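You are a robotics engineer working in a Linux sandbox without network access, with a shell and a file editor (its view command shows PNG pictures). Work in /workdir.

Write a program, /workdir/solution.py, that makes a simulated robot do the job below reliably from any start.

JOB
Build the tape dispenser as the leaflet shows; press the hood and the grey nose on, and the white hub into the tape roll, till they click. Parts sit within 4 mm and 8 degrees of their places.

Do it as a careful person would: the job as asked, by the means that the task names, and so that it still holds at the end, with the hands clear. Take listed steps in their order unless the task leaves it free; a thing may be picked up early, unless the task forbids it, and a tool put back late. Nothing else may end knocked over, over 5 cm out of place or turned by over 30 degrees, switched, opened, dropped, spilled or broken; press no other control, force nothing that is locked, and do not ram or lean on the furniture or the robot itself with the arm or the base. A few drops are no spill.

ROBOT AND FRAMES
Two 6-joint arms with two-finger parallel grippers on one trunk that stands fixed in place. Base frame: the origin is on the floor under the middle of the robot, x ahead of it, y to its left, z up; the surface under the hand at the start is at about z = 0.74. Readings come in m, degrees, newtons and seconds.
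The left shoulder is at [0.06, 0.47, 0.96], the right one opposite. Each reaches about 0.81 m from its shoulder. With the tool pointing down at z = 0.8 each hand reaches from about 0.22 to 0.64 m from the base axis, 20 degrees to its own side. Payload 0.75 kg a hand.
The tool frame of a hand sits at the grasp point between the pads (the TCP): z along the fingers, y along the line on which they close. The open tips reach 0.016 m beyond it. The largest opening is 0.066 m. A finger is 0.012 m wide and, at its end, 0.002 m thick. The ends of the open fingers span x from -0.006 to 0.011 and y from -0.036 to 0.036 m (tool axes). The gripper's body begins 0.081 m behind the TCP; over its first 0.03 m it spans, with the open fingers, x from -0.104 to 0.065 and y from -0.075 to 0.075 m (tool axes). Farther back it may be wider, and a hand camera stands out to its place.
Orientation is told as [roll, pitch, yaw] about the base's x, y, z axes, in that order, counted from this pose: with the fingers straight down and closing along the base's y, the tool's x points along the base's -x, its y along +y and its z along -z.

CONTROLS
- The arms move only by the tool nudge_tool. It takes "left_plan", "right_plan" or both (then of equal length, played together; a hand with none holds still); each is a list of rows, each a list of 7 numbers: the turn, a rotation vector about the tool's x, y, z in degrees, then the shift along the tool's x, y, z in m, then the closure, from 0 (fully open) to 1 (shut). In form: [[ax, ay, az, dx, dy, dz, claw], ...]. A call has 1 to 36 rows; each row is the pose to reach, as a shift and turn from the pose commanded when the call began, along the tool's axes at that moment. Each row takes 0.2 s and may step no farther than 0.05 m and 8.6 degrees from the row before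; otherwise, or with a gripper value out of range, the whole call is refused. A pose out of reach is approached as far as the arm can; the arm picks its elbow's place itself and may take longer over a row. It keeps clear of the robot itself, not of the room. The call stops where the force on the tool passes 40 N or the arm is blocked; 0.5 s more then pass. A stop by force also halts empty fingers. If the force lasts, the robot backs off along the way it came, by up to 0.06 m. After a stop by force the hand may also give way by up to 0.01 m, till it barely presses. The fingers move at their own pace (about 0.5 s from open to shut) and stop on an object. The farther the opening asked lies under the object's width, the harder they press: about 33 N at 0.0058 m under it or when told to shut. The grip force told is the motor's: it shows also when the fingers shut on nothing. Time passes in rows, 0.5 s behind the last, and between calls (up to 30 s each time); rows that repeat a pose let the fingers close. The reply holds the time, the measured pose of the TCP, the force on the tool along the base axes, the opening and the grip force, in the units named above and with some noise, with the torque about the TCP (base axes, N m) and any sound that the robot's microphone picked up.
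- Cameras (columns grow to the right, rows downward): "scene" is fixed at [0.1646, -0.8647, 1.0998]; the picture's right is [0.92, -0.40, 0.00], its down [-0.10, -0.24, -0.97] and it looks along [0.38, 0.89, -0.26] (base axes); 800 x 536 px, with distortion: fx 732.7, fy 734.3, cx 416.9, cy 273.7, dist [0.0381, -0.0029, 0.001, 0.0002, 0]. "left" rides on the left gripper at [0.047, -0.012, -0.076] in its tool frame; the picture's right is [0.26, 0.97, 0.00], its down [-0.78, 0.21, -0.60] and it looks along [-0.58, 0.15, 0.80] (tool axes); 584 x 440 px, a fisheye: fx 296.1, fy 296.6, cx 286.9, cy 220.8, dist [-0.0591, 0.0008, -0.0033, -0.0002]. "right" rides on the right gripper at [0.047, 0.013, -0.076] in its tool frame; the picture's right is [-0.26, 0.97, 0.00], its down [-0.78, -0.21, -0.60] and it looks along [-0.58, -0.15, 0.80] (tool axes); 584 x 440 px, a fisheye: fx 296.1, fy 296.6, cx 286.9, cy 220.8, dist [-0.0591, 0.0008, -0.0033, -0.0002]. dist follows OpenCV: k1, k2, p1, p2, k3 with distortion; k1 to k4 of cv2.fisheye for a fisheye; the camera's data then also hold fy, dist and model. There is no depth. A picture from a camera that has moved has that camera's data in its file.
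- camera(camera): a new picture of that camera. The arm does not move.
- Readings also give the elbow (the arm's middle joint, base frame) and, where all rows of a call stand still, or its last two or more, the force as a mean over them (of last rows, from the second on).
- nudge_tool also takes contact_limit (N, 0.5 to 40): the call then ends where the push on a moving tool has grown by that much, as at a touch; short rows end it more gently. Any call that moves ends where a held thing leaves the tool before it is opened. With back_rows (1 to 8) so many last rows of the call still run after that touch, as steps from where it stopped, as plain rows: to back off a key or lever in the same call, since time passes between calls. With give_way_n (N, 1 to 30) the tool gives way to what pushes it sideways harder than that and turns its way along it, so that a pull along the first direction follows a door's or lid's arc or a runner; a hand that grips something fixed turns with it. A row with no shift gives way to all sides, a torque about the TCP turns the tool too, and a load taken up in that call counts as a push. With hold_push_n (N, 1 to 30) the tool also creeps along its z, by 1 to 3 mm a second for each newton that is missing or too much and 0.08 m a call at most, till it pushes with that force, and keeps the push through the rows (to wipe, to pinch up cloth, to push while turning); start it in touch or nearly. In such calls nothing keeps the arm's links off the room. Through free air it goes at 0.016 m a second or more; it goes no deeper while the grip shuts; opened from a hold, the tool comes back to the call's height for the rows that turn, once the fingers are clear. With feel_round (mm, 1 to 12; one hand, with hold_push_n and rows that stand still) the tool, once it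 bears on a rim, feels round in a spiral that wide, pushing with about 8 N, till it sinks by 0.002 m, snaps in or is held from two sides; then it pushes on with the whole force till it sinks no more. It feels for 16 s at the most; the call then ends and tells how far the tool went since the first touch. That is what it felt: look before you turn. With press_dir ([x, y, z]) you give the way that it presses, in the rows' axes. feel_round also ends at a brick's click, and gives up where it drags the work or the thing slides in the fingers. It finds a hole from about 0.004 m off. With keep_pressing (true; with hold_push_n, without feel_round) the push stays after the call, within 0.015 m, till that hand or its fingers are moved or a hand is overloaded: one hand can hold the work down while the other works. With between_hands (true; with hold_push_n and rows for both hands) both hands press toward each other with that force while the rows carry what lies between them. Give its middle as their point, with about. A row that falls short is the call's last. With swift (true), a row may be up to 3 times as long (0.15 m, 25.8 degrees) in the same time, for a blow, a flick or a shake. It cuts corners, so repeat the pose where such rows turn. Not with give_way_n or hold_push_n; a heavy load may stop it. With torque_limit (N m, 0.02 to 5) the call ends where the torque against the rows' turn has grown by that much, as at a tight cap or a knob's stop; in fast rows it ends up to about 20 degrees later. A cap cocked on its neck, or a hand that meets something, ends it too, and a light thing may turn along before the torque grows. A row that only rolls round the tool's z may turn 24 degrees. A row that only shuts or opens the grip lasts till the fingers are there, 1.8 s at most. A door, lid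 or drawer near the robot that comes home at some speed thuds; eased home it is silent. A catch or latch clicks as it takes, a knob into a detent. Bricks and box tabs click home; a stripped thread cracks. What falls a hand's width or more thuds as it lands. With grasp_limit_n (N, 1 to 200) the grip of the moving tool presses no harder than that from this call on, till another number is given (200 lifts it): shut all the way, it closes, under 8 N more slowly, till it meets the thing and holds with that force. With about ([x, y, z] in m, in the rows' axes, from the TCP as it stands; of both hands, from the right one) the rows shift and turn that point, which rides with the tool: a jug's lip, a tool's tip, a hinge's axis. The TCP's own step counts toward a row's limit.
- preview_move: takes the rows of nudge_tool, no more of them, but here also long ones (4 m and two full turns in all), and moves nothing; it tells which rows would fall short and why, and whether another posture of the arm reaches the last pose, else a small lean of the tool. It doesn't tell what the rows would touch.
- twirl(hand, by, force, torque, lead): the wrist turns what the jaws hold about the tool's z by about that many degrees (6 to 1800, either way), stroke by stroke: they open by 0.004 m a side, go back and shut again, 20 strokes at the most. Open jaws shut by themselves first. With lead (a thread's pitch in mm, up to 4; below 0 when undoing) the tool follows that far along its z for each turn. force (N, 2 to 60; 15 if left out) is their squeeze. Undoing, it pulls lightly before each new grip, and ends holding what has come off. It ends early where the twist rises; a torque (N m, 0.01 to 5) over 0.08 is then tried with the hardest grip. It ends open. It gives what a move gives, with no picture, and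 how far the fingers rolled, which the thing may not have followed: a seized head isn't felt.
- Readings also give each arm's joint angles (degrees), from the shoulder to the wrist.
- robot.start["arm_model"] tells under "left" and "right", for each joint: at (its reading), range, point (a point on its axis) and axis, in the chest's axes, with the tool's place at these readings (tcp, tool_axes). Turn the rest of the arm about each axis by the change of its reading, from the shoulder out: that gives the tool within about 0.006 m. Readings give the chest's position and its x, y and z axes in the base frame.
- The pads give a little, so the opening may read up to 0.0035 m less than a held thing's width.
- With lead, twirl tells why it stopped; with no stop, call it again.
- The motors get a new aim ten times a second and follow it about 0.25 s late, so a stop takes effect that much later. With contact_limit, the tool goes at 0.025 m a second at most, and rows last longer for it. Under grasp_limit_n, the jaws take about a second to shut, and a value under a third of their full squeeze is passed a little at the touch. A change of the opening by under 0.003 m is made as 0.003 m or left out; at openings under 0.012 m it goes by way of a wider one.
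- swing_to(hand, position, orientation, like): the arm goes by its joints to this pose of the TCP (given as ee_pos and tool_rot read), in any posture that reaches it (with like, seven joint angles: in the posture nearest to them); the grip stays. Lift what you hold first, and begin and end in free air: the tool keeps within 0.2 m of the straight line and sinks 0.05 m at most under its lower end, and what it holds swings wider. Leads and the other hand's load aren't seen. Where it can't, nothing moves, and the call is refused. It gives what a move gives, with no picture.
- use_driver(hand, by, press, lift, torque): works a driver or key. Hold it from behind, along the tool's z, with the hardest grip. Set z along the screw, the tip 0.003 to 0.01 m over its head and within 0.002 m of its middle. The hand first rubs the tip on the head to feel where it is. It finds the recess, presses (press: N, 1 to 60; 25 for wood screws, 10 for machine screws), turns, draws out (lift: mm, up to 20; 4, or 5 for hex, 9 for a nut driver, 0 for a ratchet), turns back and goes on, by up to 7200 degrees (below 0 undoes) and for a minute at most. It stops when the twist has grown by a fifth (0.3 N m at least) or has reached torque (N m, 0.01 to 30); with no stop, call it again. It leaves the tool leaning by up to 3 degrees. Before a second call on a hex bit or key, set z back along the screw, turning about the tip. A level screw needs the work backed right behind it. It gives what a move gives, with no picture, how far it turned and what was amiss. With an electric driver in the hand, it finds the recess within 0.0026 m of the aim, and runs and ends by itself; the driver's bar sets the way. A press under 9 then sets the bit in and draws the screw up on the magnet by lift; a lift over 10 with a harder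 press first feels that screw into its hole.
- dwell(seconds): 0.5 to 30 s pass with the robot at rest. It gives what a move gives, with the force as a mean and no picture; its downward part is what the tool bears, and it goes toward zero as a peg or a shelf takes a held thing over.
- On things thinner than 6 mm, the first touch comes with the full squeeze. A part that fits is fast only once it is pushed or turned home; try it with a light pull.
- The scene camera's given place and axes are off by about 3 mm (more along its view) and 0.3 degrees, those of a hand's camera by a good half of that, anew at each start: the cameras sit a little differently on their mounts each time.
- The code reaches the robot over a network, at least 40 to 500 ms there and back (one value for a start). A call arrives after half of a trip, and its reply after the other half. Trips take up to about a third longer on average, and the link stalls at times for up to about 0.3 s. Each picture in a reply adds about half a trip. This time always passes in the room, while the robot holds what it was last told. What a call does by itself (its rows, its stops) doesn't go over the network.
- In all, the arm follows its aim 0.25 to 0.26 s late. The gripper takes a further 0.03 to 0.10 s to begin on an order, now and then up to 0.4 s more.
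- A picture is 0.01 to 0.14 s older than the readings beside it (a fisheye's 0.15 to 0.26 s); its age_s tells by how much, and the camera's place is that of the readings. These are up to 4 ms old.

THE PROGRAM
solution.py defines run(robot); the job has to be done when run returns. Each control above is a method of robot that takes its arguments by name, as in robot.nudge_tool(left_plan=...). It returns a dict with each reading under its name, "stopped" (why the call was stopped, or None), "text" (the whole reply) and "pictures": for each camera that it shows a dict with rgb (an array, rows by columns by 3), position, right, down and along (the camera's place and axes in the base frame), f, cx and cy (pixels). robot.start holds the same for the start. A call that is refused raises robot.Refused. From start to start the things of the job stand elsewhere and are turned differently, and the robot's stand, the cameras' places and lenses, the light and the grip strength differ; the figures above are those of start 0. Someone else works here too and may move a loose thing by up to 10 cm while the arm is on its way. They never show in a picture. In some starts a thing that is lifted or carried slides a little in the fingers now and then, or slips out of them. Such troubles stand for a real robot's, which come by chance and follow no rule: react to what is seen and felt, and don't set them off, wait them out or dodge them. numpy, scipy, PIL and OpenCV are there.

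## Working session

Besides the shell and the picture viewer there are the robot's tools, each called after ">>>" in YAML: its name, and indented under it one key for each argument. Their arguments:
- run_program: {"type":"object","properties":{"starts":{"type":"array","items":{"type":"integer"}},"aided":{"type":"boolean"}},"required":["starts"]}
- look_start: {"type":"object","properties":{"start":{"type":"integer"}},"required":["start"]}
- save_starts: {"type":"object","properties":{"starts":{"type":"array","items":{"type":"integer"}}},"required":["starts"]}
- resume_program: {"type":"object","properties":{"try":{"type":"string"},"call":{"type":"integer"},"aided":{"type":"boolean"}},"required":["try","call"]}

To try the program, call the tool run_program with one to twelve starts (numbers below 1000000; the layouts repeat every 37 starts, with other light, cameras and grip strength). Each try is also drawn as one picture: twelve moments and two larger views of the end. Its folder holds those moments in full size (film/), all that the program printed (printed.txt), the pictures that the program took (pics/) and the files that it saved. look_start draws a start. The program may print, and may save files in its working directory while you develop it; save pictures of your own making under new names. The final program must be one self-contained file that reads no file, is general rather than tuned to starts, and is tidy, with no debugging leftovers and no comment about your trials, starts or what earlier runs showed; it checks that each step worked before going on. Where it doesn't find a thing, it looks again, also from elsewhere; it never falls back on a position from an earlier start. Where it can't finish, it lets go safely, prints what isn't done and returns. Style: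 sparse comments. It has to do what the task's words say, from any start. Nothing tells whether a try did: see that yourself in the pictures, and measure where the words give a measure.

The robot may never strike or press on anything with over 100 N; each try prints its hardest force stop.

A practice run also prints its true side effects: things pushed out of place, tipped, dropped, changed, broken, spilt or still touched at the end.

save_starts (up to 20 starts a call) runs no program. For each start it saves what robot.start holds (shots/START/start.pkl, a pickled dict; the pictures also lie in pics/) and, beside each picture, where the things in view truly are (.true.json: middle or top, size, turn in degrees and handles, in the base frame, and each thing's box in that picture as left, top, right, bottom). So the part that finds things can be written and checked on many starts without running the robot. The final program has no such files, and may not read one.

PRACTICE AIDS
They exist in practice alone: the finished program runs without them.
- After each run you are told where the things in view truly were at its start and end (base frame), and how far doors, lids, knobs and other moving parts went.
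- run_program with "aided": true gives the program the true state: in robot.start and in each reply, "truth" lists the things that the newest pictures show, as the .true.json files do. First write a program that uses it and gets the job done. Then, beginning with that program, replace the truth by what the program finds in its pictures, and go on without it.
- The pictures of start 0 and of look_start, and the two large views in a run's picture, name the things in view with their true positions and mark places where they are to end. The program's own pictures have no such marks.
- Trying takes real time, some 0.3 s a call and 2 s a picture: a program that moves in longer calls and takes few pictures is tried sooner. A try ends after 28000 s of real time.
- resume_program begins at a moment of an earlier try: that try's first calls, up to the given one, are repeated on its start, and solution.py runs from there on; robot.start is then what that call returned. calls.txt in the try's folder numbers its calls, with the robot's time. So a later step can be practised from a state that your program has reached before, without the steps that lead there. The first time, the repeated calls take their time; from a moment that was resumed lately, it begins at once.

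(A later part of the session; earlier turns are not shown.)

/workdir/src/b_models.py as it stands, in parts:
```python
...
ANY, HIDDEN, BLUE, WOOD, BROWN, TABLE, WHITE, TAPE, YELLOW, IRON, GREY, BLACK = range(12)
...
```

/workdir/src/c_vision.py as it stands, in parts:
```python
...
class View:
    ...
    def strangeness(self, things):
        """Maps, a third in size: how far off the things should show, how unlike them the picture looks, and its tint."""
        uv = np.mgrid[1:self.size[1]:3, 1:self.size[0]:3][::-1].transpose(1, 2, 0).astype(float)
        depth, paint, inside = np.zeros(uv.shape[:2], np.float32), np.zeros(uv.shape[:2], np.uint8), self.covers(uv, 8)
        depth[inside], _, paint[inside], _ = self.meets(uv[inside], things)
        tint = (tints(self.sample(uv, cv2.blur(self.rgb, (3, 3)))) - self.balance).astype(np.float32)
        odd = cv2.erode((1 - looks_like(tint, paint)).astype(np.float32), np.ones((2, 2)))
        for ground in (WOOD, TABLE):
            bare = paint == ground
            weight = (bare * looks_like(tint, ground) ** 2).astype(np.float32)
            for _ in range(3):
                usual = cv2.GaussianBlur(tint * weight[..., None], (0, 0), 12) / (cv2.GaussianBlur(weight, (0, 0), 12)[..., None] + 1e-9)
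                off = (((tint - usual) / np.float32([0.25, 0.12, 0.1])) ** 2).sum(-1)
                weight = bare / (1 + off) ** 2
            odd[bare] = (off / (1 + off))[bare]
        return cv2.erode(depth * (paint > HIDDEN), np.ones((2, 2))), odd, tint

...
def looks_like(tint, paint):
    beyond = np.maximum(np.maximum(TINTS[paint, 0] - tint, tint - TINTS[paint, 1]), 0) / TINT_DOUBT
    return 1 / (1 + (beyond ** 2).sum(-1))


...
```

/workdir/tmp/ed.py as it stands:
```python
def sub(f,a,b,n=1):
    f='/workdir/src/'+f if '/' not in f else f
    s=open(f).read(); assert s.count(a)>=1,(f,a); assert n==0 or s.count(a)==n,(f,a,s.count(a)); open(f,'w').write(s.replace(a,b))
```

```bash
cd /workdir && cat src/h_plan.py; cat tmp/rec.py tmp/p_job.py; cat tmp/fc.py tmp/fb.py tmp/two.sh tmp/d214.py
```

```text
# ---------------------------------------------------------------- planning

SAFE = 0.02
HARDEST = 16
PARKED = {"left": pose((0.27, 0.47, 1.02), DOWN), "right": pose((0.27, -0.47, 1.02), DOWN)}


def arm_room(arm, q, things, cloud):
    """The room around the forearm and the points that ride with the tool."""
    tool = arm.tool_at(q)
    places = apply(arm.to_work, arm.chain.links(q)[1])
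    bones = np.vstack([np.linspace(places[2], places[3], 9), np.linspace(places[3], tool[:3, 3], 7)[:2]])
    return min(nearest(apply(tool, cloud), things, SAFE), nearest(bones, things, SAFE + 0.04) - 0.04)


class Planner:
    def __init__(self, bench):
        self.bench, self.rng = bench, np.random.default_rng(0)

    def obstacles(self, arm, *without):
        return self.bench.things(*without) + self.bench.clutter(arm)

    def cloud(self, arm):
        load = [apply(arm.held.grip, arm.held.shape.edges[::6, :3])] if arm.held else []
        return np.vstack([BODY_POINTS, finger_points(arm.gap)[::3], *load])

    def path(self, arm, goal):
        """Joint angles to pass on the way to others: straight if that is clear, else over the top."""
        things, cloud, start = self.obstacles(arm), self.cloud(arm), arm.q
        ends = [(arm.tool_at(q)[:3, 3], arm_room(arm, q, things, cloud)) for q in (start, goal)]
        tried = []
        for lift, fold in ((0, 0), (2, 0), (4, 0), (6.5, 0), (9, 0), (12, 0), (16, 0), (14, 0.6), (24, 0.3), (30, 0.7), (45, 0.7)):
            raised = np.array([0, -lift * (1 + fold), lift * fold * 1.2, 0, 0, 0]) * DEG
            points = [start + raised, goal + raised, goal] if lift else [goal]
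            worst = 0.0
            for a, b in zip([start, *points], points):
                for q in np.linspace(a, b, 2 + int(np.abs((b - a) * [1, 1, 0.8, 0.4, 0.4, 0.25]).sum() / (2.5 * DEG)))[1:]:
                    here = arm.tool_at(q)[:3, 3]
                    need = min(SAFE, *(room - MM + 0.25 * np.linalg.norm(here - end) for end, room in ends))
                    worst = min(worst, arm_room(arm, q, things, cloud) - need + 1e-6)
                    if worst < -0.015:
                        break
            if worst == 0:
                return points
            tried.append((worst, -lift, points))
        worst, _, points = max(tried, key=lambda t: t[:2])
        if worst < -0.012:
            raise Trouble(f"there is no clear way for the {arm.side} arm")
        return points

    def travel(self, arm, T, speed=0.18, gap=None):
        goal = arm.solve(T)
        if not arm.chain.slack(goal) > DEG:
            raise Trouble(f"the {arm.side} arm can't reach that far")
        arm.anchor()
        for q in self.path(arm, goal):
            arm.follow([q], speed, gap=gap)

    def park(self, arm):
        place = arm.to_work @ PARKED[arm.side]
        if np.linalg.norm(arm.tool[:3, 3] - place[:3, 3]) > 0.06:
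            self.travel(arm, place, 0.22)

    def make_room(self, arm):
        for other in self.bench.arms:
            if other is not arm:
                self.park(other)

    def is_clear(self, arm):
        return arm_room(arm, arm.q, self.obstacles(arm), self.cloud(arm)) > 0.6 * SAFE

    def opening(self, part, grasp, tool, margins):
        """How far the fingers can be open at a part: by one of so many mm more than its width."""
        def merit(margin):
            return nearest(apply(tool, finger_points(grasp.opening(margin))), self.bench.things(part), 3 * MM) + 0.3 * margin * MM

        return grasp.opening(max(margins, key=merit))

    def route(self, part, goals):
        """Legs of: arm, grasp, how the part is left, and where."""
        for ease, askew in ((1, False),) if part.grip is not None else ((0, False), (1, False), (0, True), (1, True)):
            route = Route(self.bench, part, goals, ease, askew)
            if route.legs:
                trace(part.name, 'route %.1f' % route.cost, ease, [(a.side, round(g.width * 1e3), g.turn is not None, h, round(np.degrees(np.arccos(-(T @ g.tool)[2, 2])))) for a, g, h, T in route.legs])  # DEV
                return route.legs
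        raise NoRoute(f"the {part.name} is out of reach")

    def aside(self, arm):
        """A free place on the board at which the arm can put its part down as it is."""
        part = arm.held
        spots, rooms = self.bench.free_spots(part)
        spots, turned = spots[rooms > min(0.012, rooms.max() - MM)], (arm.tool @ part.grip)[:3, :3]
        places = np.array([part.kind.lying(R @ turned, *spot[:2], 0) for spot in spots for R in spins(Z, 30)])
        costs = arm.strain(places @ inv(part.grip), 1)
        if not np.isfinite(costs.min()):
            raise Trouble(f"there is no place for the {part.name}")
        return places[costs.argmin()]

    def poke(self, part):
        """An arm and a pose of its tool, with the shut fingers on the middle of the part's top."""
        top = apply(part.pose, Z * (1 - cast(Z, -Z[None], [(part.shape, HERE)])[0][0]))
        leans = [(0, UPRIGHT)] + [(a, rot(R @ X * a * DEG)) for a in (10, 20, 30, 40, 50) for R in spins(Z, 30)]
        tilts, turns = (np.array(v) for v in zip(*((a, lean @ R @ DOWN) for a, lean in leans for R in spins(Z, 30))))
        tips = np.array([(-0.8, 0, 16.2), (4.2, 0, 16.3), (9.2, 0, 16.2)]) * MM
        tools = np.array([pose(top - R @ tips[(tips @ R[2]).argmin()], R) for R in turns])
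        costs = np.array([arm.strain(tools) + (tilts / 25) ** 2 for arm in self.bench.arms])
        for a, k in zip(*np.unravel_index(np.argsort(costs, axis=None)[:150], costs.shape)):
            arm, tool, things = self.bench.arms[a], shifted(tools[k], Z * 4 * MM), self.bench.things() + self.bench.furniture
            if costs[a, k] < HARDEST and nearest(apply(tool, finger_points(0)), things, SAFE) > 3 * MM:
                if arm_room(arm, arm.solve(tool), things, BODY_POINTS) > 0.7 * SAFE:
                    return arm, tools[k]
        raise Trouble(f"no hand can press on the {part.name}")

    def first_clear(self, arm, tools, costs):
        things, cloud = self.obstacles(arm), self.cloud(arm)
        for k in np.argsort(costs)[:60]:
            if np.isfinite(costs[k]) and arm_room(arm, arm.solve(tools[k]), things, cloud) > 0.9 * SAFE:
                return k
        return None

    def viewpoint(self, arm, target, distance, direction):
        """A clear pose of the tool from which its camera sees the target about along a direction, or None."""
        leans = [(0, 0)] + [(a, b) for a in (12, 24, 36, 48) for b in range(0, 360, 45)]
        direction, first = unit(direction), unit(np.cross(direction, Y + 0.01 * X))
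        sights = [rot(rot(direction * bearing * DEG) @ first * lean * DEG) @ direction for lean, bearing in leans]
        tools = np.vstack([camera_poses(target - along * distance, along) for along in sights]) @ inv(arm.mount)
        costs = np.repeat([(lean / 25) ** 2 for lean, _ in leans], len(tools) // len(leans)) + arm.strain(tools)
        k = self.first_clear(arm, tools, costs + 0.3 * np.nan_to_num(np.abs(arm.solve(tools) - arm.q).sum(1)))
        return None if k is None else tools[k]

    def lookout(self, arm, places, wanted):
        """The clear pose of the tool that shows most of the wanted places on the table, and how much."""
        lens, offset = arm.lens, self.rng.uniform(-35, 35, 3) * (1, 1, 0)
        eyes = (np.array([(x, y, 250) for x in (-190, -120, -50, 20) for y in range(-360, 330, 70)]) + offset) * MM
        cameras = np.vstack([camera_poses(eye, unit(unit((eye - arm.shoulder) * (1, 1, 0)) * 0.3 - Z)) for eye in eyes])
        strain = arm.strain(cameras @ inv(arm.mount))
        cameras, strain = cameras[strain < 2], strain[strain < 2]
        lens.pose, lens.hiding = HERE, fingers(FULL_GAP, inv(arm.mount))
        grid = np.mgrid[:lens.size[1]:4, :lens.size[0]:4][::-1].transpose(1, 2, 0).astype(float)
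        free = np.zeros(grid.shape[:2], np.float32)
        free[lens.covers(grid)] = lens.meets(grid[lens.covers(grid)], [])[2] == ANY
        seen_from = (places - cameras[:, None, :3, 3]) @ cameras[:, :3, :3]
        uv = lens.project(seen_from)
        shown = lens.sample(uv / 4, cv2.erode(free, np.ones((7, 7)))) * lens.covers(uv, 20) * lens.sharpness(np.linalg.norm(seen_from, axis=2))
        gains = shown @ wanted
        k = self.first_clear(arm, cameras @ inv(arm.mount), -gains / (1 + 0.1 * strain))
        return (None, 0.0) if k is None else (cameras[k] @ inv(arm.mount), gains[k])


def camera_poses(eye, along):
    """Poses of a hand's camera, all round its line of sight, which passes a little above the finger tips."""
    right = unit(np.cross(along, Y + 0.01 * X))
    camera = pose(eye, np.array([right, np.cross(along, right), along]).T)
    return np.array([camera @ pose(R=R @ rot(X * -8 * DEG)) for R in spins(Z, 20)])


def way_out(tool):
    """The direction in which open fingers come to a part and leave it: between back and up."""
    up = Z - tool[:3, 1] * tool[2, 1]
    return unit(up - tool[:3, 2])


class Route:
    """The cheapest chain of holds that brings a part to one of its goals: at once, by setting it down, or by a hand-over.
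    With an ease of 1 it makes do with less room."""

    def __init__(self, bench, part, goals, ease=0, askew=False):
        self.bench, self.part, self.ease, arms = bench, part, ease, bench.arms
        self.checked, self.things = {}, bench.things(part) + bench.furniture
        self.cost, self.legs = np.inf, []
        holder = next((arm for arm in arms if arm.held is part), None)
        self.set_grasps(part.kind.grasps + ([part.grasp.moved_to(inv(part.grip))] if holder else self.turned_grasps() if askew else []))
        own = np.array([grasp.cost for _, grasp in self.holds])
        special = np.tile(np.arange(len(self.grasps)) >= len(part.kind.grasps), len(arms))
        if holder:
            first = np.where(special & [arm is holder for arm, _ in self.holds], 0.0, np.inf)
        else:
            first = self.verified(np.array([part.pose]), 2.5 * MM)[0] + own
            first += [4 * sum(arm is a and np.abs(grasp.tool - g.tool).max() < 0.3 for a, g in part.failed) for arm, grasp in self.holds]
        if np.isfinite(first.min()):
            square = np.array([grasp.turn is None for _, grasp in self.holds])
            last = self.verified(np.array(goals), 0.8 * MM, square) + self.drawbacks(np.array(goals))
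            if np.isfinite(last.min()):
                self.search(first, last, goals, np.where(special, np.inf, own))

    def set_grasps(self, grasps):
        self.grasps, self.tools = grasps, np.array([grasp.tool for grasp in grasps])
        self.holds = [(arm, grasp) for arm in self.bench.arms for grasp in grasps]

    def turned_grasps(self):
        """Grasps that meet a part askew, for one that can't be reached squarely."""
        place, shape = self.part.pose, self.part.shape
        self.set_grasps([g.askew(place[2, :3], a * DEG, shape) for g in self.part.kind.grasps for a in (-33, -24, -16, -8, 8, 16, 24, 33)
                         if abs(place[2, :3] @ g.tool[:3, 1]) < 0.45 and place[2, :3] @ g.tool[:3, 2] < -0.3])
        able = (self.strains(np.array([place]))[0].reshape(len(self.bench.arms), -1) < HARDEST).any(0)
        return [g for g, ok in zip(self.grasps, able) if ok and shape.distance(apply(g.tool, finger_points(g.opening(8))), 2 * MM).min() > MM]

    def drawbacks(self, goals):
        """A camera that looks straight down tells best how the part stands over its seat, and a short way is the safest."""
        sight = (goals[:, None, 2, :3] * (self.tools[:, :3, :3] @ unit([-47, 0, 86]))).sum(-1)
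        ways = [np.abs(arm.solve(goals[:, None] @ self.tools) - arm.solve(self.part.pose @ self.tools)).sum(-1) for arm in self.bench.arms]
        return np.hstack([1.5 * (1 + sight) + 0.15 * np.nan_to_num(way) for way in ways])

    def strains(self, places, rise=0.035):
        """The cost of each hold with the part at each place."""
        tools = places[:, None] @ self.tools
        raised = tools.copy()
        raised[..., 2, 3] += rise
        tips = tools[..., 2, 3] + tools[..., 2, :3] @ TIP - np.abs(tools[..., 2, 1]) * np.array([g.opening(8) for g in self.grasps]) / 2
        under = np.where(tips < np.array([apply(T, self.part.shape.points)[:, 2].min() for T in places])[:, None] - 8 * MM, np.inf, 0)
        return np.hstack([np.maximum(arm.strain(tools, self.ease), arm.strain(raised, self.ease)) + (under if rise else 0) for arm in self.bench.arms])

    def tightness(self, place, h, least):
        """The cost of having little room for a hold; infinite with less than the least."""
        arm, grasp = self.holds[h]
        tool = place @ grasp.tool
        key = (arm.side, least, round(grasp.width, 4), (np.rint(tool[:3] * (300, 300, 300, 2000)) + 0.0).tobytes())
        if key not in self.checked:
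            cloud = np.vstack([finger_points(grasp.opening(9 if least > MM else 3)), finger_points(grasp.width)[::2]])
            rooms, least, body = [np.inf, np.inf], least - self.ease * MM, (6 - 2.5 * self.ease) * MM
            for back in (0, 0.015, 0.04):
                T = shifted(tool, way_out(tool) * back)
                q = arm.solve(T)
                rooms[0] = min(rooms[0], nearest(apply(T, cloud), self.things, 8 * MM))
                rooms[1] = min(rooms[1], arm_room(arm, q, self.things, BODY_POINTS) if rooms[0] > least and np.isfinite(q[1]) else 0)
                if rooms[1] < body:
                    break
            self.checked[key] = np.inf if rooms[1] < body else 2 * (1 - (rooms[0] - least) / (8 * MM - least)) ** 3 + (2 - 2 * rooms[1] / SAFE) ** 2
        return self.checked[key]

    def verified(self, places, least, allowed=True):
        costs = np.where(allowed, self.strains(places), np.inf)
        for s, h in np.argwhere(costs < HARDEST):
            costs[s, h] += self.tightness(places[s], h, least)
        return np.where(costs < HARDEST, costs, np.inf)

    def set_down_places(self):
        kind, chosen = self.part.kind, []
        spots, rooms = self.bench.free_spots(self.part)
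        reaches = [np.linalg.norm(spots - arm.shoulder, axis=1) for arm in self.bench.arms]
        for reach in (*reaches, np.maximum(*reaches)):
            merit = np.where(rooms > 0.012, 5 * rooms - np.abs(reach - 0.5) - 0.2 * np.linalg.norm(spots - self.part.pose[:3, 3], axis=1), -np.inf)
            chosen += peaks(merit, spots, 0.07, 2)
        return [kind.lying(about_z(a * DEG) @ R @ same, *spots[k, :2], 0) for k in set(chosen) for R, period in kind.stands
                for same in kind.same for a in range(0, period, 15)]

    def hand_over_places(self):
        middles = np.random.default_rng(1).uniform((0.33, -0.1, 0.87), (0.47, 0.1, 0.96), (700, 3))
        return [pose(p, R) for p, R in zip(apply(self.bench.arms[0].to_work, middles), random_turns(700))]

    def hands_agree(self, h1, h2):
        g1, g2 = self.holds[h1][1], self.holds[h2][1]
        cloud = apply(inv(g1.tool) @ g2.tool, np.vstack([BODY_POINTS, finger_points(g2.opening())]))
        return nearest(cloud, fingers(g1.opening(8)), 0.01) > 0.008 and nearest(cloud, [(HAND, HERE)], 0.03) > 0.025

    def search(self, first, last, goals, own):
        closing = last.min(0)
        if (first + closing).min() < 5:
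            h = (first + closing).argmin()
            self.cost, self.legs = (first + closing)[h], [(*self.holds[h], "seat", goals[last[:, h].argmin()])]
            return
        places = {"board": self.set_down_places(), "air": self.hand_over_places() if self.part.kind.radius > 0.04 else []}
        costs = {how: self.strains(np.array(P), 0.035 * (how == "board")) for how, P in places.items() if P}
        side = np.array([arm.side for arm, _ in self.holds])
        tips, along = (np.tile(v, (len(self.bench.arms), 1)) for v in (self.tools[:, :3, :3] @ TIP + self.tools[:, :3, 3], self.tools[:, :3, 2]))
        pair = None if "air" not in costs else np.where((side[:, None] != side) & (along @ along.T < 0.3) & (np.linalg.norm(tips[:, None] - tips, axis=2) > 0.025), 1 + along @ along.T, np.inf)
        paid = set()
        for _ in range(300):
            levels, links = [first], []
            for _ in range(2):
                level, link = self.transfers(levels[-1], costs, pair, closing)
                levels, links = levels + [level + own], links + [link]
            n, h = np.unravel_index((levels + closing).argmin(), (3, len(first)))
            total, legs, sound = levels[n][h] + closing[h], [(*self.holds[h], "seat", goals[last[:, h].argmin()])], True
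            if not np.isfinite(total):
                return
            for link in links[:n][::-1]:
                how, s, before = link[h]
                for k in (before, h):
                    if (how, s, k) not in paid:
                        paid.add((how, s, k))
                        extra = self.tightness(places[how][s], k, 2.5 * MM)
                        costs[how][s, k] += extra
                        sound &= extra < 1
                if how == "air" and not self.hands_agree(before, h):
                    pair[before, h], sound = np.inf, False
                h, legs = before, [(*self.holds[before], how, places[how][s])] + legs
            if sound:
                self.cost, self.legs = total, legs
                return

    @staticmethod
    def transfers(level, costs, pair, closing):
        """The cost of getting to each hold by one more change of grip, and how."""
        best, link = np.full(len(level), np.inf), {}
        for how, C in costs.items():
            if how == "board":
                givers = (level + C).argmin(1)
                options = [(givers, (level + C).min(1)[:, None] + C + 3)]
            else:
                promising = {*np.argsort(level)[:6], *np.argsort(level + (pair + closing).min(1))[:8]}
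                options = [(np.full(len(C), h), level[h] + C[:, h, None] + C + pair[h] + 4) for h in promising if np.isfinite(level[h])]
            for givers, table in options:
                stations, values = table.argmin(0), table.min(0)
                for h in np.flatnonzero(values < best):
                    best[h], link[h] = values[h], (how, stations[h], givers[stations[h]])
        return best, link


import pickle, time, traceback, sys
class Recorder:
    def __init__(self, robot):
        self.robot, self.start, self.log, self.Refused = robot, robot.start, [], robot.Refused
    def __getattr__(self, name):
        def call(**kw):
            r = getattr(self.robot, name)(**kw)
            self.log.append((name, kw, {k: ({c: {a: b for a, b in p.items() if a != 'rgb'} for c, p in v.items()} if k == 'pictures' else v) for k, v in r.items()}))
            return r
        return call
    def count(self): return '#%d/p%d'%(len(self.log),sum(l[0]=='camera' for l in self.log))
    def save(self, **more):
        st = {k: ({c: {a: b for a, b in p.items() if a != 'rgb'} for c, p in v.items()} if k == 'pictures' else v) for k, v in self.start.items()}
        pickle.dump(dict(start=st, log=self.log, **more), open('log.pkl', 'wb'))
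np.set_printoptions(precision=2, suppress=True, linewidth=170)
def fmt(s): return np.r_[np.asarray(s)[:3]*1e3,np.degrees(np.asarray(s)[3:])]

MOVES=[]; REC=[]
def trace(*a): print(REC[0].count() if REC else '',*a)
def dev_run(robot, body):
    import sys
    robot=Recorder(robot); REC[:]=[robot]; out=sys.stdout; sys.stdout=open('trace.txt','w') if type(robot.robot).__name__!='Replay' else out
    try: body(robot)
    except Exception: traceback.print_exc(file=sys.stdout)
    finally:
        robot.save(moves=MOVES)
        if sys.stdout is not out:
            sys.stdout.close(); sys.stdout=out; print('\n'.join(l[:110] for l in open('trace.txt').read().split('\n') if l and not l.startswith('#'))[-420:])
plain_run=run
def run(robot): dev_run(robot,plain_run)
"""current suspects + identify on all saved searches"""
from fb import *
for run in RUNS[int(sys.argv[1])::2]:
    if sys.argv[2:] and run[-3:] not in sys.argv[2:]: continue
    D=load(run); s=run[-3:]; t=time.time(); n=0
    for e in D['search'][:4]+D['search'][4:][:3]+D['search'][7:][-1:]:
        b,part=bench_for(e); G=truths(run,D,e); n+=1
        fits=[f for f in (b.identify(part,p,e['views']) for p in b.suspects(part,e['views'],3)) if f]
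        s+=f" |{part.name[0]} "+' '.join(f"{f.score:.2f}"+(f"*{d*1e3:.0f}" if (d:=min([9]+[np.linalg.norm(apply(f.pose,part.kind.middle)-g) for g in G]))<0.025 else '') for f in fits)
    print(s,f'{(time.time()-t)/n:.1f}s',flush=True)
from dev import *
RUNS=sorted(f[5:-4] for f in glob.glob('/workdir/tmp/find/*.pkl'.replace('/workdir/tmp/','')))
def load(run):
    D=pickle.load(open(f'find/{run}.pkl','rb'))
    for e in D['search']+D['inspect']:
        for v in e['views']:
            v.rgb=v.rgb.astype(np.float32)
            for sh,T in v.hiding+v.others:
                for so in sh.solids: so.paint=min(so.paint,11)
    return D
_B=Bench(None)
def bench_for(e):
    b=_B
    for p,(name,T) in zip(b.parts,e['state'][0]): p.pose=T
    b.furniture=e['state'][1]; b.built=[b.parts[k] for k in e['state'][2]]; return b,b.parts[e['k']]
EXTRA={'019_start173':{2:[at(30,-250,20)],1:[at(30,-250,20)]},'019_start149':{4:[at(6,-356,-1),at(-35,-405,-1)]}}
def truths(run,D,e):
    """poses that the part (or its twin) was later or earlier seen at"""
    b,part=bench_for(e); ks=[1,2] if e['k'] in(1,2) else [e['k']]
    T=[i['got'] for i in D['inspect'] if i['k'] in ks and i['got'] is not None]+[t for k in ks for t in EXTRA.get(run,{}).get(k,[])]
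    known=[p.middle for p in b.parts if p is not part and p.pose is not None]
    return [m for m in (apply(t,part.kind.middle) for t in T) if min(np.linalg.norm(m-k) for k in known)>0.012]
def colour_map(b,part,views,P,rows):
    thick=np.ptp(part.shape.points,axis=0).min(); P=P+Z*0.55*min(thick,0.026)
    total,weight=np.zeros(len(P)),np.full(len(P),0.3); seens=[]
    for view in views:
        depth,odd,tint=view.strangeness(b.things(part)+view.others); uv=view.pixels(P)
        seen=(view.sample((uv-1)/3,depth)>np.linalg.norm(P-view.pose[:3,3],axis=1)-4*MM)*view.covers(uv,8)
        like=view.sample((uv-1)/3,(odd*looks_like(tint,part.kind.paint)).astype(np.float32))
        total,weight=total+seen*np.sqrt(like),weight+seen; seens.append(seen)
    return cv2.GaussianBlur(((total/weight)**2).reshape(rows,-1),(0,0),part.kind.radius/(14*MM)).ravel(),seens
if __name__=='__main__':
  for run in RUNS[int(sys.argv[1])::2]:
    D=load(run); s=run[-8:]
    for e in D['search'][:4]+D['search'][4:][:3]+D['search'][7:][-1:]:
        b,part=bench_for(e); G=truths(run,D,e); P,rows=b.floor_grid(4); P[:,2]=b.top_at(P,part); C,_=colour_map(b,part,e['views'],P,rows)
        pk=peaks(C,P,1.4*part.kind.radius,12); d=[min([9]+[np.linalg.norm((P[k]-g)[:2]) for g in G]) for k in pk]
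        r=next((i for i,x in enumerate(d) if x<0.03),None); c=max([0]+[C[np.linalg.norm((P-g)[:,:2],axis=1).argmin()] for g in G])
        s+=f" | {part.name[0]} r{r} {0 if r is None else d[r]*1e3:.0f}mm c{c:.2f} {(C>0.1).mean()*100:.0f}%"
    print(s,flush=True)
#!/bin/bash
s=$1; shift; python3 $s 0 "$@" > a.log 2>&1 & python3 $s 1 "$@" > b.log 2>&1; wait; cat a.log b.log
from fb import *
from nv import crop
D=load('020_start214'); e=D['search'][4]; b,part=bench_for(e); V=e['views']; print(len(V),[v.side for v in V],D['inspect'][-1]['before'][:3,3])
place=np.array([-12,-28,34])*MM
t=time.time(); f=b.identify(part,place,V); print(time.time()-t,f.score,f.quality,f.lead,f.pose.round(3),b.clearance(part,f.pose))
ims=[]; ims2=[]
for v in V:
    ims.append(crop(v,place,0.06,400,[([(part.shape,f.pose)],(0,255,0))]))
    depth,odd,tint=v.strangeness(b.things(part)+v.others)
    w=copy.copy(v); m=np.dstack([odd,looks_like(tint,IRON),odd*looks_like(tint,IRON)]); w.rgb=cv2.resize((m*255).astype(np.float32),None,fx=3,fy=3,interpolation=0); ims2.append(crop(w,place,0.06,400))
    print(v.sample((v.pixels(f.pose[None,:3,3])-1)/3,tint))
cv2.imwrite('o.png',np.vstack([np.hstack(ims),np.hstack(ims2)]))
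```

```bash
cd /workdir/tmp && cat ed.py && cat > e1.py <<'EOF'
from ed import sub
sub('c_vision.py','''        odd = cv2.erode((1 - looks_like(tint, paint)).astype(np.float32), np.ones((2, 2)))
''','''        odd = 1 - looks_like(tint, paint)
        for each in {BLUE, BROWN} & set(np.unique(paint)):
            off = (((tint - np.median(tint[paint == each], 0)) / (1, 0.35, 0.15)) ** 2).sum(-1)
            odd = np.maximum(odd, (paint == each) * off / (1 + off))
        odd = cv2.erode(odd.astype(np.float32), np.ones((2, 2)))
''')
EOF
python3 e1.py && cd .. && ./build.sh tmp/rec.py tmp/p_job.py && cd tmp && python3 d214.py && ./two.sh fc.py 214 173 149
```

```text
def sub(f,a,b,n=1):
    f='/workdir/src/'+f if '/' not in f else f
    s=open(f).read(); assert s.count(a)>=1,(f,a); assert n==0 or s.count(a)==n,(f,a,s.count(a)); open(f,'w').write(s.replace(a,b))
2286 solution.py
3 ['right', 'right', None] [ 0.01 -0.05  0.06]
2.576448678970337 1.1768439299523759 0.7766991057486351 0.38076966981496674 [[ 0.66  0.75  0.   -0.01]
 [ 0.75 -0.66 -0.   -0.03]
 [-0.    0.   -1.    0.04]
 [ 0.    0.    0.    1.  ]] 0.00014762046790519484
[[-1.19  0.64 -0.14]]
[[-0.43  0.49 -0.07]]
[[-1.24  0.46 -0.02]]
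149 |h 0.81*0 0.04 |w 1.29*0 1.18*0 |w 1.18*0 |n 1.11*2 0.34 0.55*11 |n 1.27*1 0.91 0.46 |n 1.33*2 0.57 0.20 |n 1.33*2 0.57 0.16 |n 0.95*4 0.65 0.38 17.5s
214 |h 0.91 0.20 -1.09 |w 1.39*0 1.36*0 |w 1.39*0 0.49 |n 1.44 |w 1.18 0.07 0.02 |w 1.12 0.07 0.02 |w 1.06 0.21 0.02 |w 1.10 0.32 0.27 11.7s
173 |h 0.90 0.24 |w 1.23*0 1.23*0 |w 1.23*0 |n 1.27 0.65 -0.03 |w 1.19*8 0.26 0.27 |w 1.28*0 0.21 0.17 |w 1.26*0 0.21 0.21 |w 1.21*0 12.8s
```

```bash
cd /workdir && cat src/e_arm.py; cat tmp/falls.py; grep -h -B1 -A3 "has fallen" runs/02*/trace.txt | cut -c1-150 | head -50
```

```text
# ---------------------------------------------------------------- moving an arm

FULL_GAP = 0.066
SQUEEZE = 4.2 * MM
LONGEST_SPAN = 0.598
# How far each joint trails its aim (degrees) when it last went down or up in angle,
# by: 1, the elbow's reach, the wrist's reach, the lever of the tool about the joint. A load adds its sag per N m.
LAG = np.array([[(-0.17, 0, 0, 0), (-1.25, -3.76, -0.79, -0.33), (-0.13, 3.85, -3.85, 1.08), (-0.2, 0, 0, -2.6), (-0.22, 0, 0, -1.1), (-0.28, 0, 0, 0)],
                [(0.17, 0, 0, 0), (0.19, -2.09, 1.45, -1.39), (0.69, 1.33, -1.33, -0.74), (0.2, 0, 0, -2.6), (0.36, 0, 0, -1.1), (0.28, 0, 0, 0)]]) * DEG
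SAG = np.array([(0, -0.5, -0.1, -2, -1.7, 0), (0, -0.2, -0.1, -1.6, -1.2, 0)]) * DEG
STIFFNESS = np.array([45, 265, 227, 50, 37, 10])
FRICTION = np.array([(0.5, 5.6, 4.4, 0, 0.3, 0), (-0.5, -2.6, -3.2, 0, -0.3, 0)])
JOINTS = np.arange(6)
GOING_ALONG = np.array([0, 0.35, 0.55, 0, 0, 0]) * DEG
GENTLE_PACE = np.array([2.5, 0.7, 1.3, 6, 6, 6]) * DEG
WOBBLE = np.array([0.1, 0.12, 0.15, 0.25, 0.25, 0.3]) * DEG


class Trouble(Exception):
    """A step went wrong in a way that a new attempt may mend."""


class NoRoute(Trouble):
    """No hand can bring a part to its place."""


class Misfit(Trouble):
    """A part does not go into its seat."""


class Arm:
    """One arm. Its pictures teach it how far its joints truly stand from their readings."""

    def __init__(self, robot, side, origin):
        start = robot.start
        self.robot, self.side, self.to_work = robot, side, inv(origin)
        self.chain = Chain(start["arm_model"][side], start["chest position"])
        self.q = self.chain.solve(read_pose(start, side))
        self.way, self.bias, self.claw, self.pace = np.ones(6, int), np.zeros((2, 6)), 0.0, 1.0
        # The error: lasting and passing offsets of the joints, and a shift of the whole arm.
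        self.error = np.zeros(15)
        self.doubt = np.diag(np.r_[np.array([1, 1.2, 1.5, 3, 2.5, 3.5]) * DEG, WOBBLE, np.full(3, 6 * MM)] ** 2)
        self.take_readings(start)
        self.aim, self.adrift = self.q.copy(), False
        self.lens = View(start["pictures"][side])
        self.told_mount = self.mount = inv(read_pose(start, side)) @ self.lens.told
        self.held, self.balance, self.heard = None, WOOD_TINT, ""

    def take_readings(self, reply):
        q = self.chain.solve(read_pose(reply, self.side))
        rough = np.array(reply[self.side + "_joint angles"])[[0, 1, 3, 4, 5, 6]] * self.chain.signs * DEG
        q = q if np.abs(q - rough).max() < 2 * DEG else rough
        keep = np.exp(-np.abs(q - self.q).sum() / (80 * DEG) - 0.01)
        fade = np.r_[np.ones(6), np.full(6, keep), np.ones(3)]
        self.error *= fade
        self.doubt = self.doubt * np.outer(fade, fade) + np.diag(np.r_[np.zeros(6), (1 - keep ** 2) * WOBBLE ** 2, np.full(3, 0.15 * MM) ** 2])
        self.q, self.gap, self.squeeze = q, reply[self.side + "_finger_gap"], reply[self.side + "_finger_force"]
        self.force = self.to_work[:3, :3] @ reply.get(self.side + "_mean force", reply[self.side + "_contact_force"])

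    def tool_at(self, q):
        """Where the tool truly is, in the work frame, at these readings."""
        return self.to_work @ shifted(self.chain.tool(q + self.error[:6] + self.error[6:12]), self.error[12:])

    @property
    def tool(self):
        return self.tool_at(self.q)

    @property
    def shoulder(self):
        return apply(self.to_work, self.chain.shoulder)

    @property
    def clicked(self):
        return "snap" in self.heard or "click" in self.heard

    @property
    def has_lost(self):
        return self.gap < self.held.grasp.least - SQUEEZE or self.squeeze < 5

    def solve(self, T):
        return self.chain.solve(pose(-self.error[12:]) @ inv(self.to_work) @ T) - self.error[:6] - self.error[6:12]

    def strain(self, T, ease=0):
        """How awkward one pose of the tool or each of many is; infinite where it can't be had."""
        q = self.solve(T)
        span = (self.chain.upper + self.chain.fore) * np.cos((q[..., 2] - self.chain.crook) / 2)
        slack, tilt = self.chain.slack(q), np.arccos(np.clip(-T[..., 2, 2], -1, 1))
        excess = np.stack([(span - 0.53) / 0.04, (0.33 - span) / 0.05, (40 * DEG - q[..., 4]) / (15 * DEG),
                           (20 * DEG - slack) / (10 * DEG), (np.abs(q[..., 3]) - 80 * DEG) / (30 * DEG), tilt / (70 * DEG)])
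        lowest = (T[..., 2, :3] @ HAND_CORNERS.T).min(-1) + T[..., 2, 3]
        able = (span < LONGEST_SPAN + 3 * MM * ease) & (span > 0.24) & (lowest > TABLE_LEVEL + 4 * MM)
        able &= (q[..., 4] > (17 - 4 * ease) * DEG) & (slack > (6 - 3 * ease) * DEG)
        return np.where(able, (np.maximum(excess, 0) ** 2).sum(0), np.inf)

    def sensitivity(self):
        J = self.chain.jacobian(self.q + self.error[:6])
        return np.kron(np.eye(2), self.to_work[:3, :3]) @ np.c_[J, J, np.eye(6, 3)]

    def tool_doubt(self):
        H = self.sensitivity()
        return H @ self.doubt @ H.T

    def learn(self, tool, cov):
        """Takes in a measured pose of the tool."""
        before, doubt = self.error, self.doubt
        for _ in range(3):
            H = self.sensitivity()
            gain = doubt @ H.T @ np.linalg.inv(H @ doubt @ H.T + cov)
            self.error = before + gain @ (difference(tool, self.tool, self.tool[:3, 3]) + H @ (self.error - before))
        self.doubt = doubt - gain @ H @ doubt

    def lag(self, q, way):
        tool, places, axes = self.chain.links(q)
        elbow, wrist = np.hypot(*(places[2:4] - places[0]).T[:2])
        levers = (np.cross(tool[:3, 3] - places, -Z) * axes).sum(1)
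        model, sag = LAG[way, JOINTS], SAG[way, JOINTS] * (self.held.kind.load if self.held else 0)
        elbow *= np.sign((places[2] - places[0]) @ about_z(q[0])[:, 0])
        return model[:, :3] @ [1, elbow, wrist] + (model[:, 3] + sag) * levers + self.bias[way, JOINTS]

    def mid_lag(self):
        """The lag at which friction holds the joints without strain."""
        return (self.lag(self.q, self.way) + self.lag(self.q, 1 - self.way)) / 2

    def order(self, control, **arguments):
        try:
            return control(**arguments)
        except self.robot.Refused as refusal:
            raise Trouble(f"a move of the {self.side} arm was refused") from refusal

    def send(self, aims, gap=None, **options):
        """Plays joint aims as rows. Tells whether all of them ran."""
        self.claw = self.claw if gap is None else float(np.clip(1 - gap / FULL_GAP, 0, 1))
        rows, last = [], self.aim
        for aim in aims:
            step = difference(self.chain.tool(aim), self.chain.tool(last), self.chain.tool(last)[:3, 3])
            parts = int(max(np.linalg.norm(step[:3]) / 0.047, np.linalg.norm(step[3:]) / (8.2 * DEG))) + 1
            rows += [last + (aim - last) * (k + 1) / parts for k in range(parts)]
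            last = aim
        while rows:
            back = inv(self.chain.tool(self.aim))
            steps = list(itertools.takewhile(lambda T: np.trace(T[:3, :3]) > -0.7, (back @ self.chain.tool(aim) for aim in rows[:36])))
            plan = [[*(rotvec(T) / DEG).tolist(), *T[:3, 3].tolist(), self.claw] for T in steps]
            reply = self.order(self.robot.nudge_tool, **{self.side + "_plan": plan}, **options)
            self.aim, rows = rows[len(plan) - 1], rows[len(plan):]
            self.take_readings(reply)
            self.heard += str(reply.get("heard", ""))
            if reply["stopped"] or any("out of reach" in key for key in reply):
                self.aim, self.adrift = self.q.copy(), True
                return False
        return True

    def lowering_joint(self, a, b):
        """Of shoulder and elbow the one that lowers the hand, if they pull so against each other that their friction would read as a blow."""
        way, still = (b > a).astype(int), np.abs(b - a)[1:3] < 0.1 * DEG
        way[1:3] = np.where(still, 1 - way[2:0:-1], way[1:3])
        lifted = self.held.kind.load if self.held and way[2] else 0
        seeming = np.linalg.norm(np.linalg.lstsq(self.chain.jacobian(b)[:3].T, FRICTION[way, JOINTS], rcond=None)[0]) * (1 + 0.15 * lifted)
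        return None if seeming < 29 or way[1] == way[2] or still.all() else 1 if way[1] else 2

    def in_turns(self, points):
        """Where need be, shoulder and elbow take turns: first the one that lifts, then the other. The idle one goes a little along."""
        for lowering, group in itertools.groupby(zip([self.q, *points], points), lambda step: self.lowering_joint(*step)):
            starts, ends = zip(*group)
            if not lowering:
                yield from ends
                continue
            a, b = starts[0], ends[-1]
            brisk = np.linalg.norm(self.chain.jacobian(b)[:3] @ (b - a)) > 0.007 * len(ends)
            stairs = np.linspace(a, b, 2 + int(abs(b[2] - a[2]) / ((8 if brisk else 2) * DEG)))
            for c, d in zip(stairs, stairs[1:]):
                top, end = self.chain.tool(np.where(JOINTS == lowering, c, d) - GOING_ALONG), self.chain.tool(d)
                top = self.chain.solve(pose(top[:3, 3] + (end - top)[:3, 2] * self.chain.hand, end[:3, :3]))
                for start, stop in ((c - GOING_ALONG / 2, top), (top + GOING_ALONG / 2, d)):
                    ramp = np.linspace(0, np.pi, 3 + int((np.abs(stop - start) / GENTLE_PACE).max() / self.pace))
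                    yield from start + (stop - start) * (1 - np.cos(ramp))[:, None] / 2

    def aims_along(self, points):
        """Aims that take the joints through the points in spite of their friction, and each joint's last run."""
        aims, aim, anchor, run = [], self.aim, self.q.copy(), np.zeros(6)
        for q in self.in_turns(points):
            onward = (q > anchor) == self.way
            moving = (np.abs(q - anchor) > 0.06 * DEG) | (onward & (run > 0))
            run = np.where(moving, run * onward + np.abs(q - anchor), run)
            self.way = np.where(moving, q > anchor, self.way).astype(int)
            aim, anchor = np.where(moving, q + self.lag(q, self.way), aim), np.where(moving, q, anchor)
            aims.append(aim)
        return aims, run

    def rows_through(self, points, speed):
        """Points a row apart along a line of joint angles, slowing down at its end."""
        points = np.array(points)
        poses = [self.chain.tool(q) for q in points]
        steps = np.array([difference(b, a, a[:3, 3]) for a, b in zip(poses, poses[1:])])
        turned = np.maximum(np.linalg.norm(steps[:, 3:], axis=1), np.abs(np.diff(points, axis=0)).max(1))
        along = np.r_[0, np.cumsum(np.maximum(np.linalg.norm(steps[:, :3], axis=1), 0.27 * turned) + 1e-9)]
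        pace = np.ones(max(1, int(np.ceil(along[-1] / (0.2 * speed)))) + 2 * (speed > 0.05))
        if speed > 0.05:
            pace[0], pace[-2:] = 0.6, (0.6, 0.25)
        marks = np.cumsum(pace) / pace.sum() * along[-1]
        return list(np.array([np.interp(marks, along, points[:, j]) for j in JOINTS]).T)

    def play(self, rows, free=True, gap=None):
        """Moves through joint angles a row apart. In free air it learns from what it falls short."""
        aims, run = self.aims_along(rows)
        if not self.send(aims, gap):
            self.pace = max(0.35, 0.6 * self.pace)
            raise Trouble(f"the {self.side} arm was stopped on its way")
        self.pace = min(1.0, 1.1 * self.pace)
        self.last_miss = difference(self.tool, self.tool_at(rows[-1]), self.tool[:3, 3])  # DEV
        MOVES.append(dict(side=self.side, goal=rows[-1], q=self.q, aim=self.aim, way=self.way, run=run, free=free, adrift=self.adrift, held=self.held and self.held.name, speed=0.025 if len(rows) > 1 and np.abs(rows[-1] - rows[-2]).max() > 0.8 * np.abs(rows[-2] - rows[-3 % len(rows)]).max() else 0.1, bias=self.bias.copy()))  # DEV
        if free:
            miss = np.clip(rows[-1] - self.q, -1.5 * DEG, 1.5 * DEG) * (run > 0.25 * DEG)
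            self.bias[self.way, JOINTS] += 0.55 * miss
            self.bias[1 - self.way, JOINTS] += 0.15 * miss

    def follow(self, points, speed=0.18, free=True, gap=None):
        self.play(self.rows_through([self.q, *points], speed * self.pace), free, gap)

    def line(self, start, end):
        """Joint angles along a straight line of the tool."""
        step = difference(end, start, start[:3, 3])
        count = int(max(np.linalg.norm(step[:3]) / 0.012, np.linalg.norm(step[3:]) / (5 * DEG))) + 1
        points = self.solve(np.array([blend(start, end, k / count) for k in range(count + 1)]))
        if not (self.chain.slack(points).min() > DEG and np.abs(np.diff(points, axis=0)).max() < 40 * DEG):
            raise Trouble(f"the {self.side} arm can't reach that far")
        return list(points[1:])

    def glide(self, T, speed=0.04, free=True):
        self.follow(self.line(self.tool, T), speed, free)

    def approach(self, T, out, distance=0.016):
        """Comes slowly to a pose, each joint from its own side, so that friction acts alike every time."""
        goal, near, far = (self.solve(shifted(T, out * d)) for d in (0, 0.4 * distance, distance))
        if not self.chain.slack(np.array([goal, far])).min() > DEG:
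            raise Trouble(f"the {self.side} arm can't reach that far")
        side = np.where(far - goal > 1.2 * WOBBLE, 1, -1)
        far, near = (goal + side * np.maximum(np.abs(q - goal), least * WOBBLE) for q, least in ((far, 3.5), (near, 0.8)))
        self.play(self.rows_through([self.q, far], 0.04) + [far] + self.rows_through([far, near, goal], 0.025))

    def press(self, limit):
        """Presses straight down, harder and harder, till something clicks. Each joint takes its share, so that nothing is pushed aside."""
        rest, force = np.where(JOINTS == 2, self.q + self.mid_lag(), self.aim), 0.0
        bend = self.chain.jacobian(self.q)[2] / -STIFFNESS
        while not self.clicked and self.force[2] < limit and force < 2.5 * limit:
            force += 3.5
            ran = self.send([rest + bend * force] * 2)
            trace('  press', force, self.force, (self.tool[:3, 3] * 1e3), self.heard)  # DEV
            if not ran:
                return
        self.send([(self.aim + rest) / 2, rest])

    def feel_round(self, force, width):
        down = -self.tool[2, :3]
        if self.send([self.aim] * 3, hold_push_n=force, press_dir=down.tolist(), feel_round=width):
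            self.aim, self.adrift = self.q + self.lag(self.q, self.way), True

    def swing(self, q):
        """Goes through free air by the robot's own joint move, which also makes the aim known again."""
        T = self.chain.tool(q)
        angles = Rotation.from_matrix(T[:3, :3] @ DOWN).as_euler("xyz", degrees=True)
        like = np.insert(q * self.chain.signs / DEG, 2, 0)
        reply = self.order(self.robot.swing_to, hand=self.side, position=T[:3, 3].tolist(), orientation=angles.tolist(), like=like.tolist())
        self.way, self.q = np.where(np.abs(q - self.aim) > DEG, q > self.q, self.way).astype(int), q
        self.take_readings(reply)
        self.aim, self.adrift = q, bool(reply["stopped"])

    def anchor(self):
        """Makes the aim known again after a stop."""
        if self.adrift:
            with contextlib.suppress(Trouble):
                self.swing(self.q + self.mid_lag())

    def set_gap(self, gap, **options):
        self.send([self.aim] * 3, gap, **options)

    def picture(self):
        view = View(self.robot.camera(camera=self.side)["pictures"][self.side])
        return self.place_view(view)

    def place_view(self, view):
        """Gives a picture of the hand's camera its place in the work frame."""
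        q = self.chain.solve(view.told @ inv(self.told_mount))
        self.q = q if np.abs(q - self.q).max() < 5 * DEG else self.q
        view.pose, view.balance, view.arm = self.tool @ self.mount, self.balance, self
        view.hiding = fingers(self.gap, inv(self.mount))
        if self.held:
            view.hiding.append((self.held.shape, inv(self.mount) @ self.held.grip))
        return view


import pickle,glob,re,numpy as np,sys
for d in sorted(glob.glob('/workdir/runs/0[12]*')):
    try: L=pickle.load(open(d+'/log.pkl','rb'))['log']; tr=open(d+'/trace.txt').read().split('\n')
    except Exception: continue
    for i,l in enumerate(tr):
        if 'has fallen' in l:
            n=int(re.match(r'#(\d+)',tr[i-1]).group(1)); route=[x for x in tr[:i] if ' route ' in x][-1]; lifts=sum('at grasp' in x and 'grip' in y for x,y in zip(tr[:i],tr[1:i]))
            print(d[-12:],l,'lift',lifts,route[:110])
            for k in range(n-3,n+1):
                nm,kw,r=L[k]
                if nm=='nudge_tool':
                    s='left' if 'left_plan' in kw else 'right'
                    print('    ',k+1,len(kw[s+'_plan']),'t',r['time'],'gap',r[s+'_finger_gap'],'grip',r[s+'_finger_force'],'z',r[s+'_ee_pos'][2],str(r['stopped'])[:70],r.get('heard',''))
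#66/p21 TROUBLE the right arm was stopped on its way
The weight has fallen.
#74/p23  inspect weight 1 (np.float64(1.44), np.float64(0.41), 0.92, 117, array([ -2.55,  -1.22,  -9.6 ,  -1.6 ,   0.98, -23.1 ]))
#74/p23 weight route 2.4 0 [('right', 40, False, 'seat', 20)]
#76/p24   confirm 0.89 134 [-0.11 -0.39  0.5  -0.07  0.08 -0.07] loc 0.66
--
#76/p24 TROUBLE the weight has slipped out
The weight has fallen.
#86/p26  inspect weight 2 (np.float64(0.05), np.float64(0.01), 0.08, 339, array([  0.54,  -0.86,   1.44, -79.73,  41.13, -13.66]))
#87/p27 weight candidates [(np.float64(1.44), 0.74, array([ 138., -286.,    3.]))]
#92/p29  inspect weight 2 (np.float64(1.47), np.float64(0.44), 0.92, 297, array([   0.3 ,   -0.02,    0.04,    0.01,   -0.05, -179.92]))
--
#306/p100 TROUBLE the left arm was stopped on its way
The hub with the roll has fallen.
#312/p102  inspect hub with the roll 2 (np.float64(1.27), np.float64(0.49), 0.75, 908, array([ 1.56, -0.27, -4.12, -0.87,  0.49, 89.86]))
#312/p102 hub with the roll route 7.0 0 [('left', 6, False, 'air', 50), ('right', 17, False, 'seat', 60)]
#314/p103   confirm 0.79 389 [ 0.01 -0.11 -0.47 -0.4  -0.37 -0.  ] loc 0.75
--
#42/p13 TROUBLE the left arm was stopped on its way
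The weight has fallen.
#52/p15  inspect weight 2 (np.float64(1.38), np.float64(0.38), 0.85, 343, array([ 1.33, -4.42, -1.29,  3.27,  1.68, -1.32]))
#52/p15 weight route 2.3 0 [('right', 24, False, 'seat', 30)]
#58/p16   confirm 0.87 136 [-0.19 -0.1   0.23  0.25  0.82 -0.08] loc 0.73
--
#96/p30 TROUBLE the left arm was stopped on its way
The weight has fallen.
#106/p32  inspect weight 2 (np.float64(0.17), np.float64(0.04), 0.1, 257, array([ -6.02,   4.42, -14.15,  -1.23, -82.89,   6.01]))
#107/p33 weight candidates [(np.float64(0.22), 0.26, array([-188., -235.,   12.])), (np.float64(0.06), 0.24, array([-163.,  234.,   11.])), (np.float6
#111/p34 survey right 0.176 0.381 1
```

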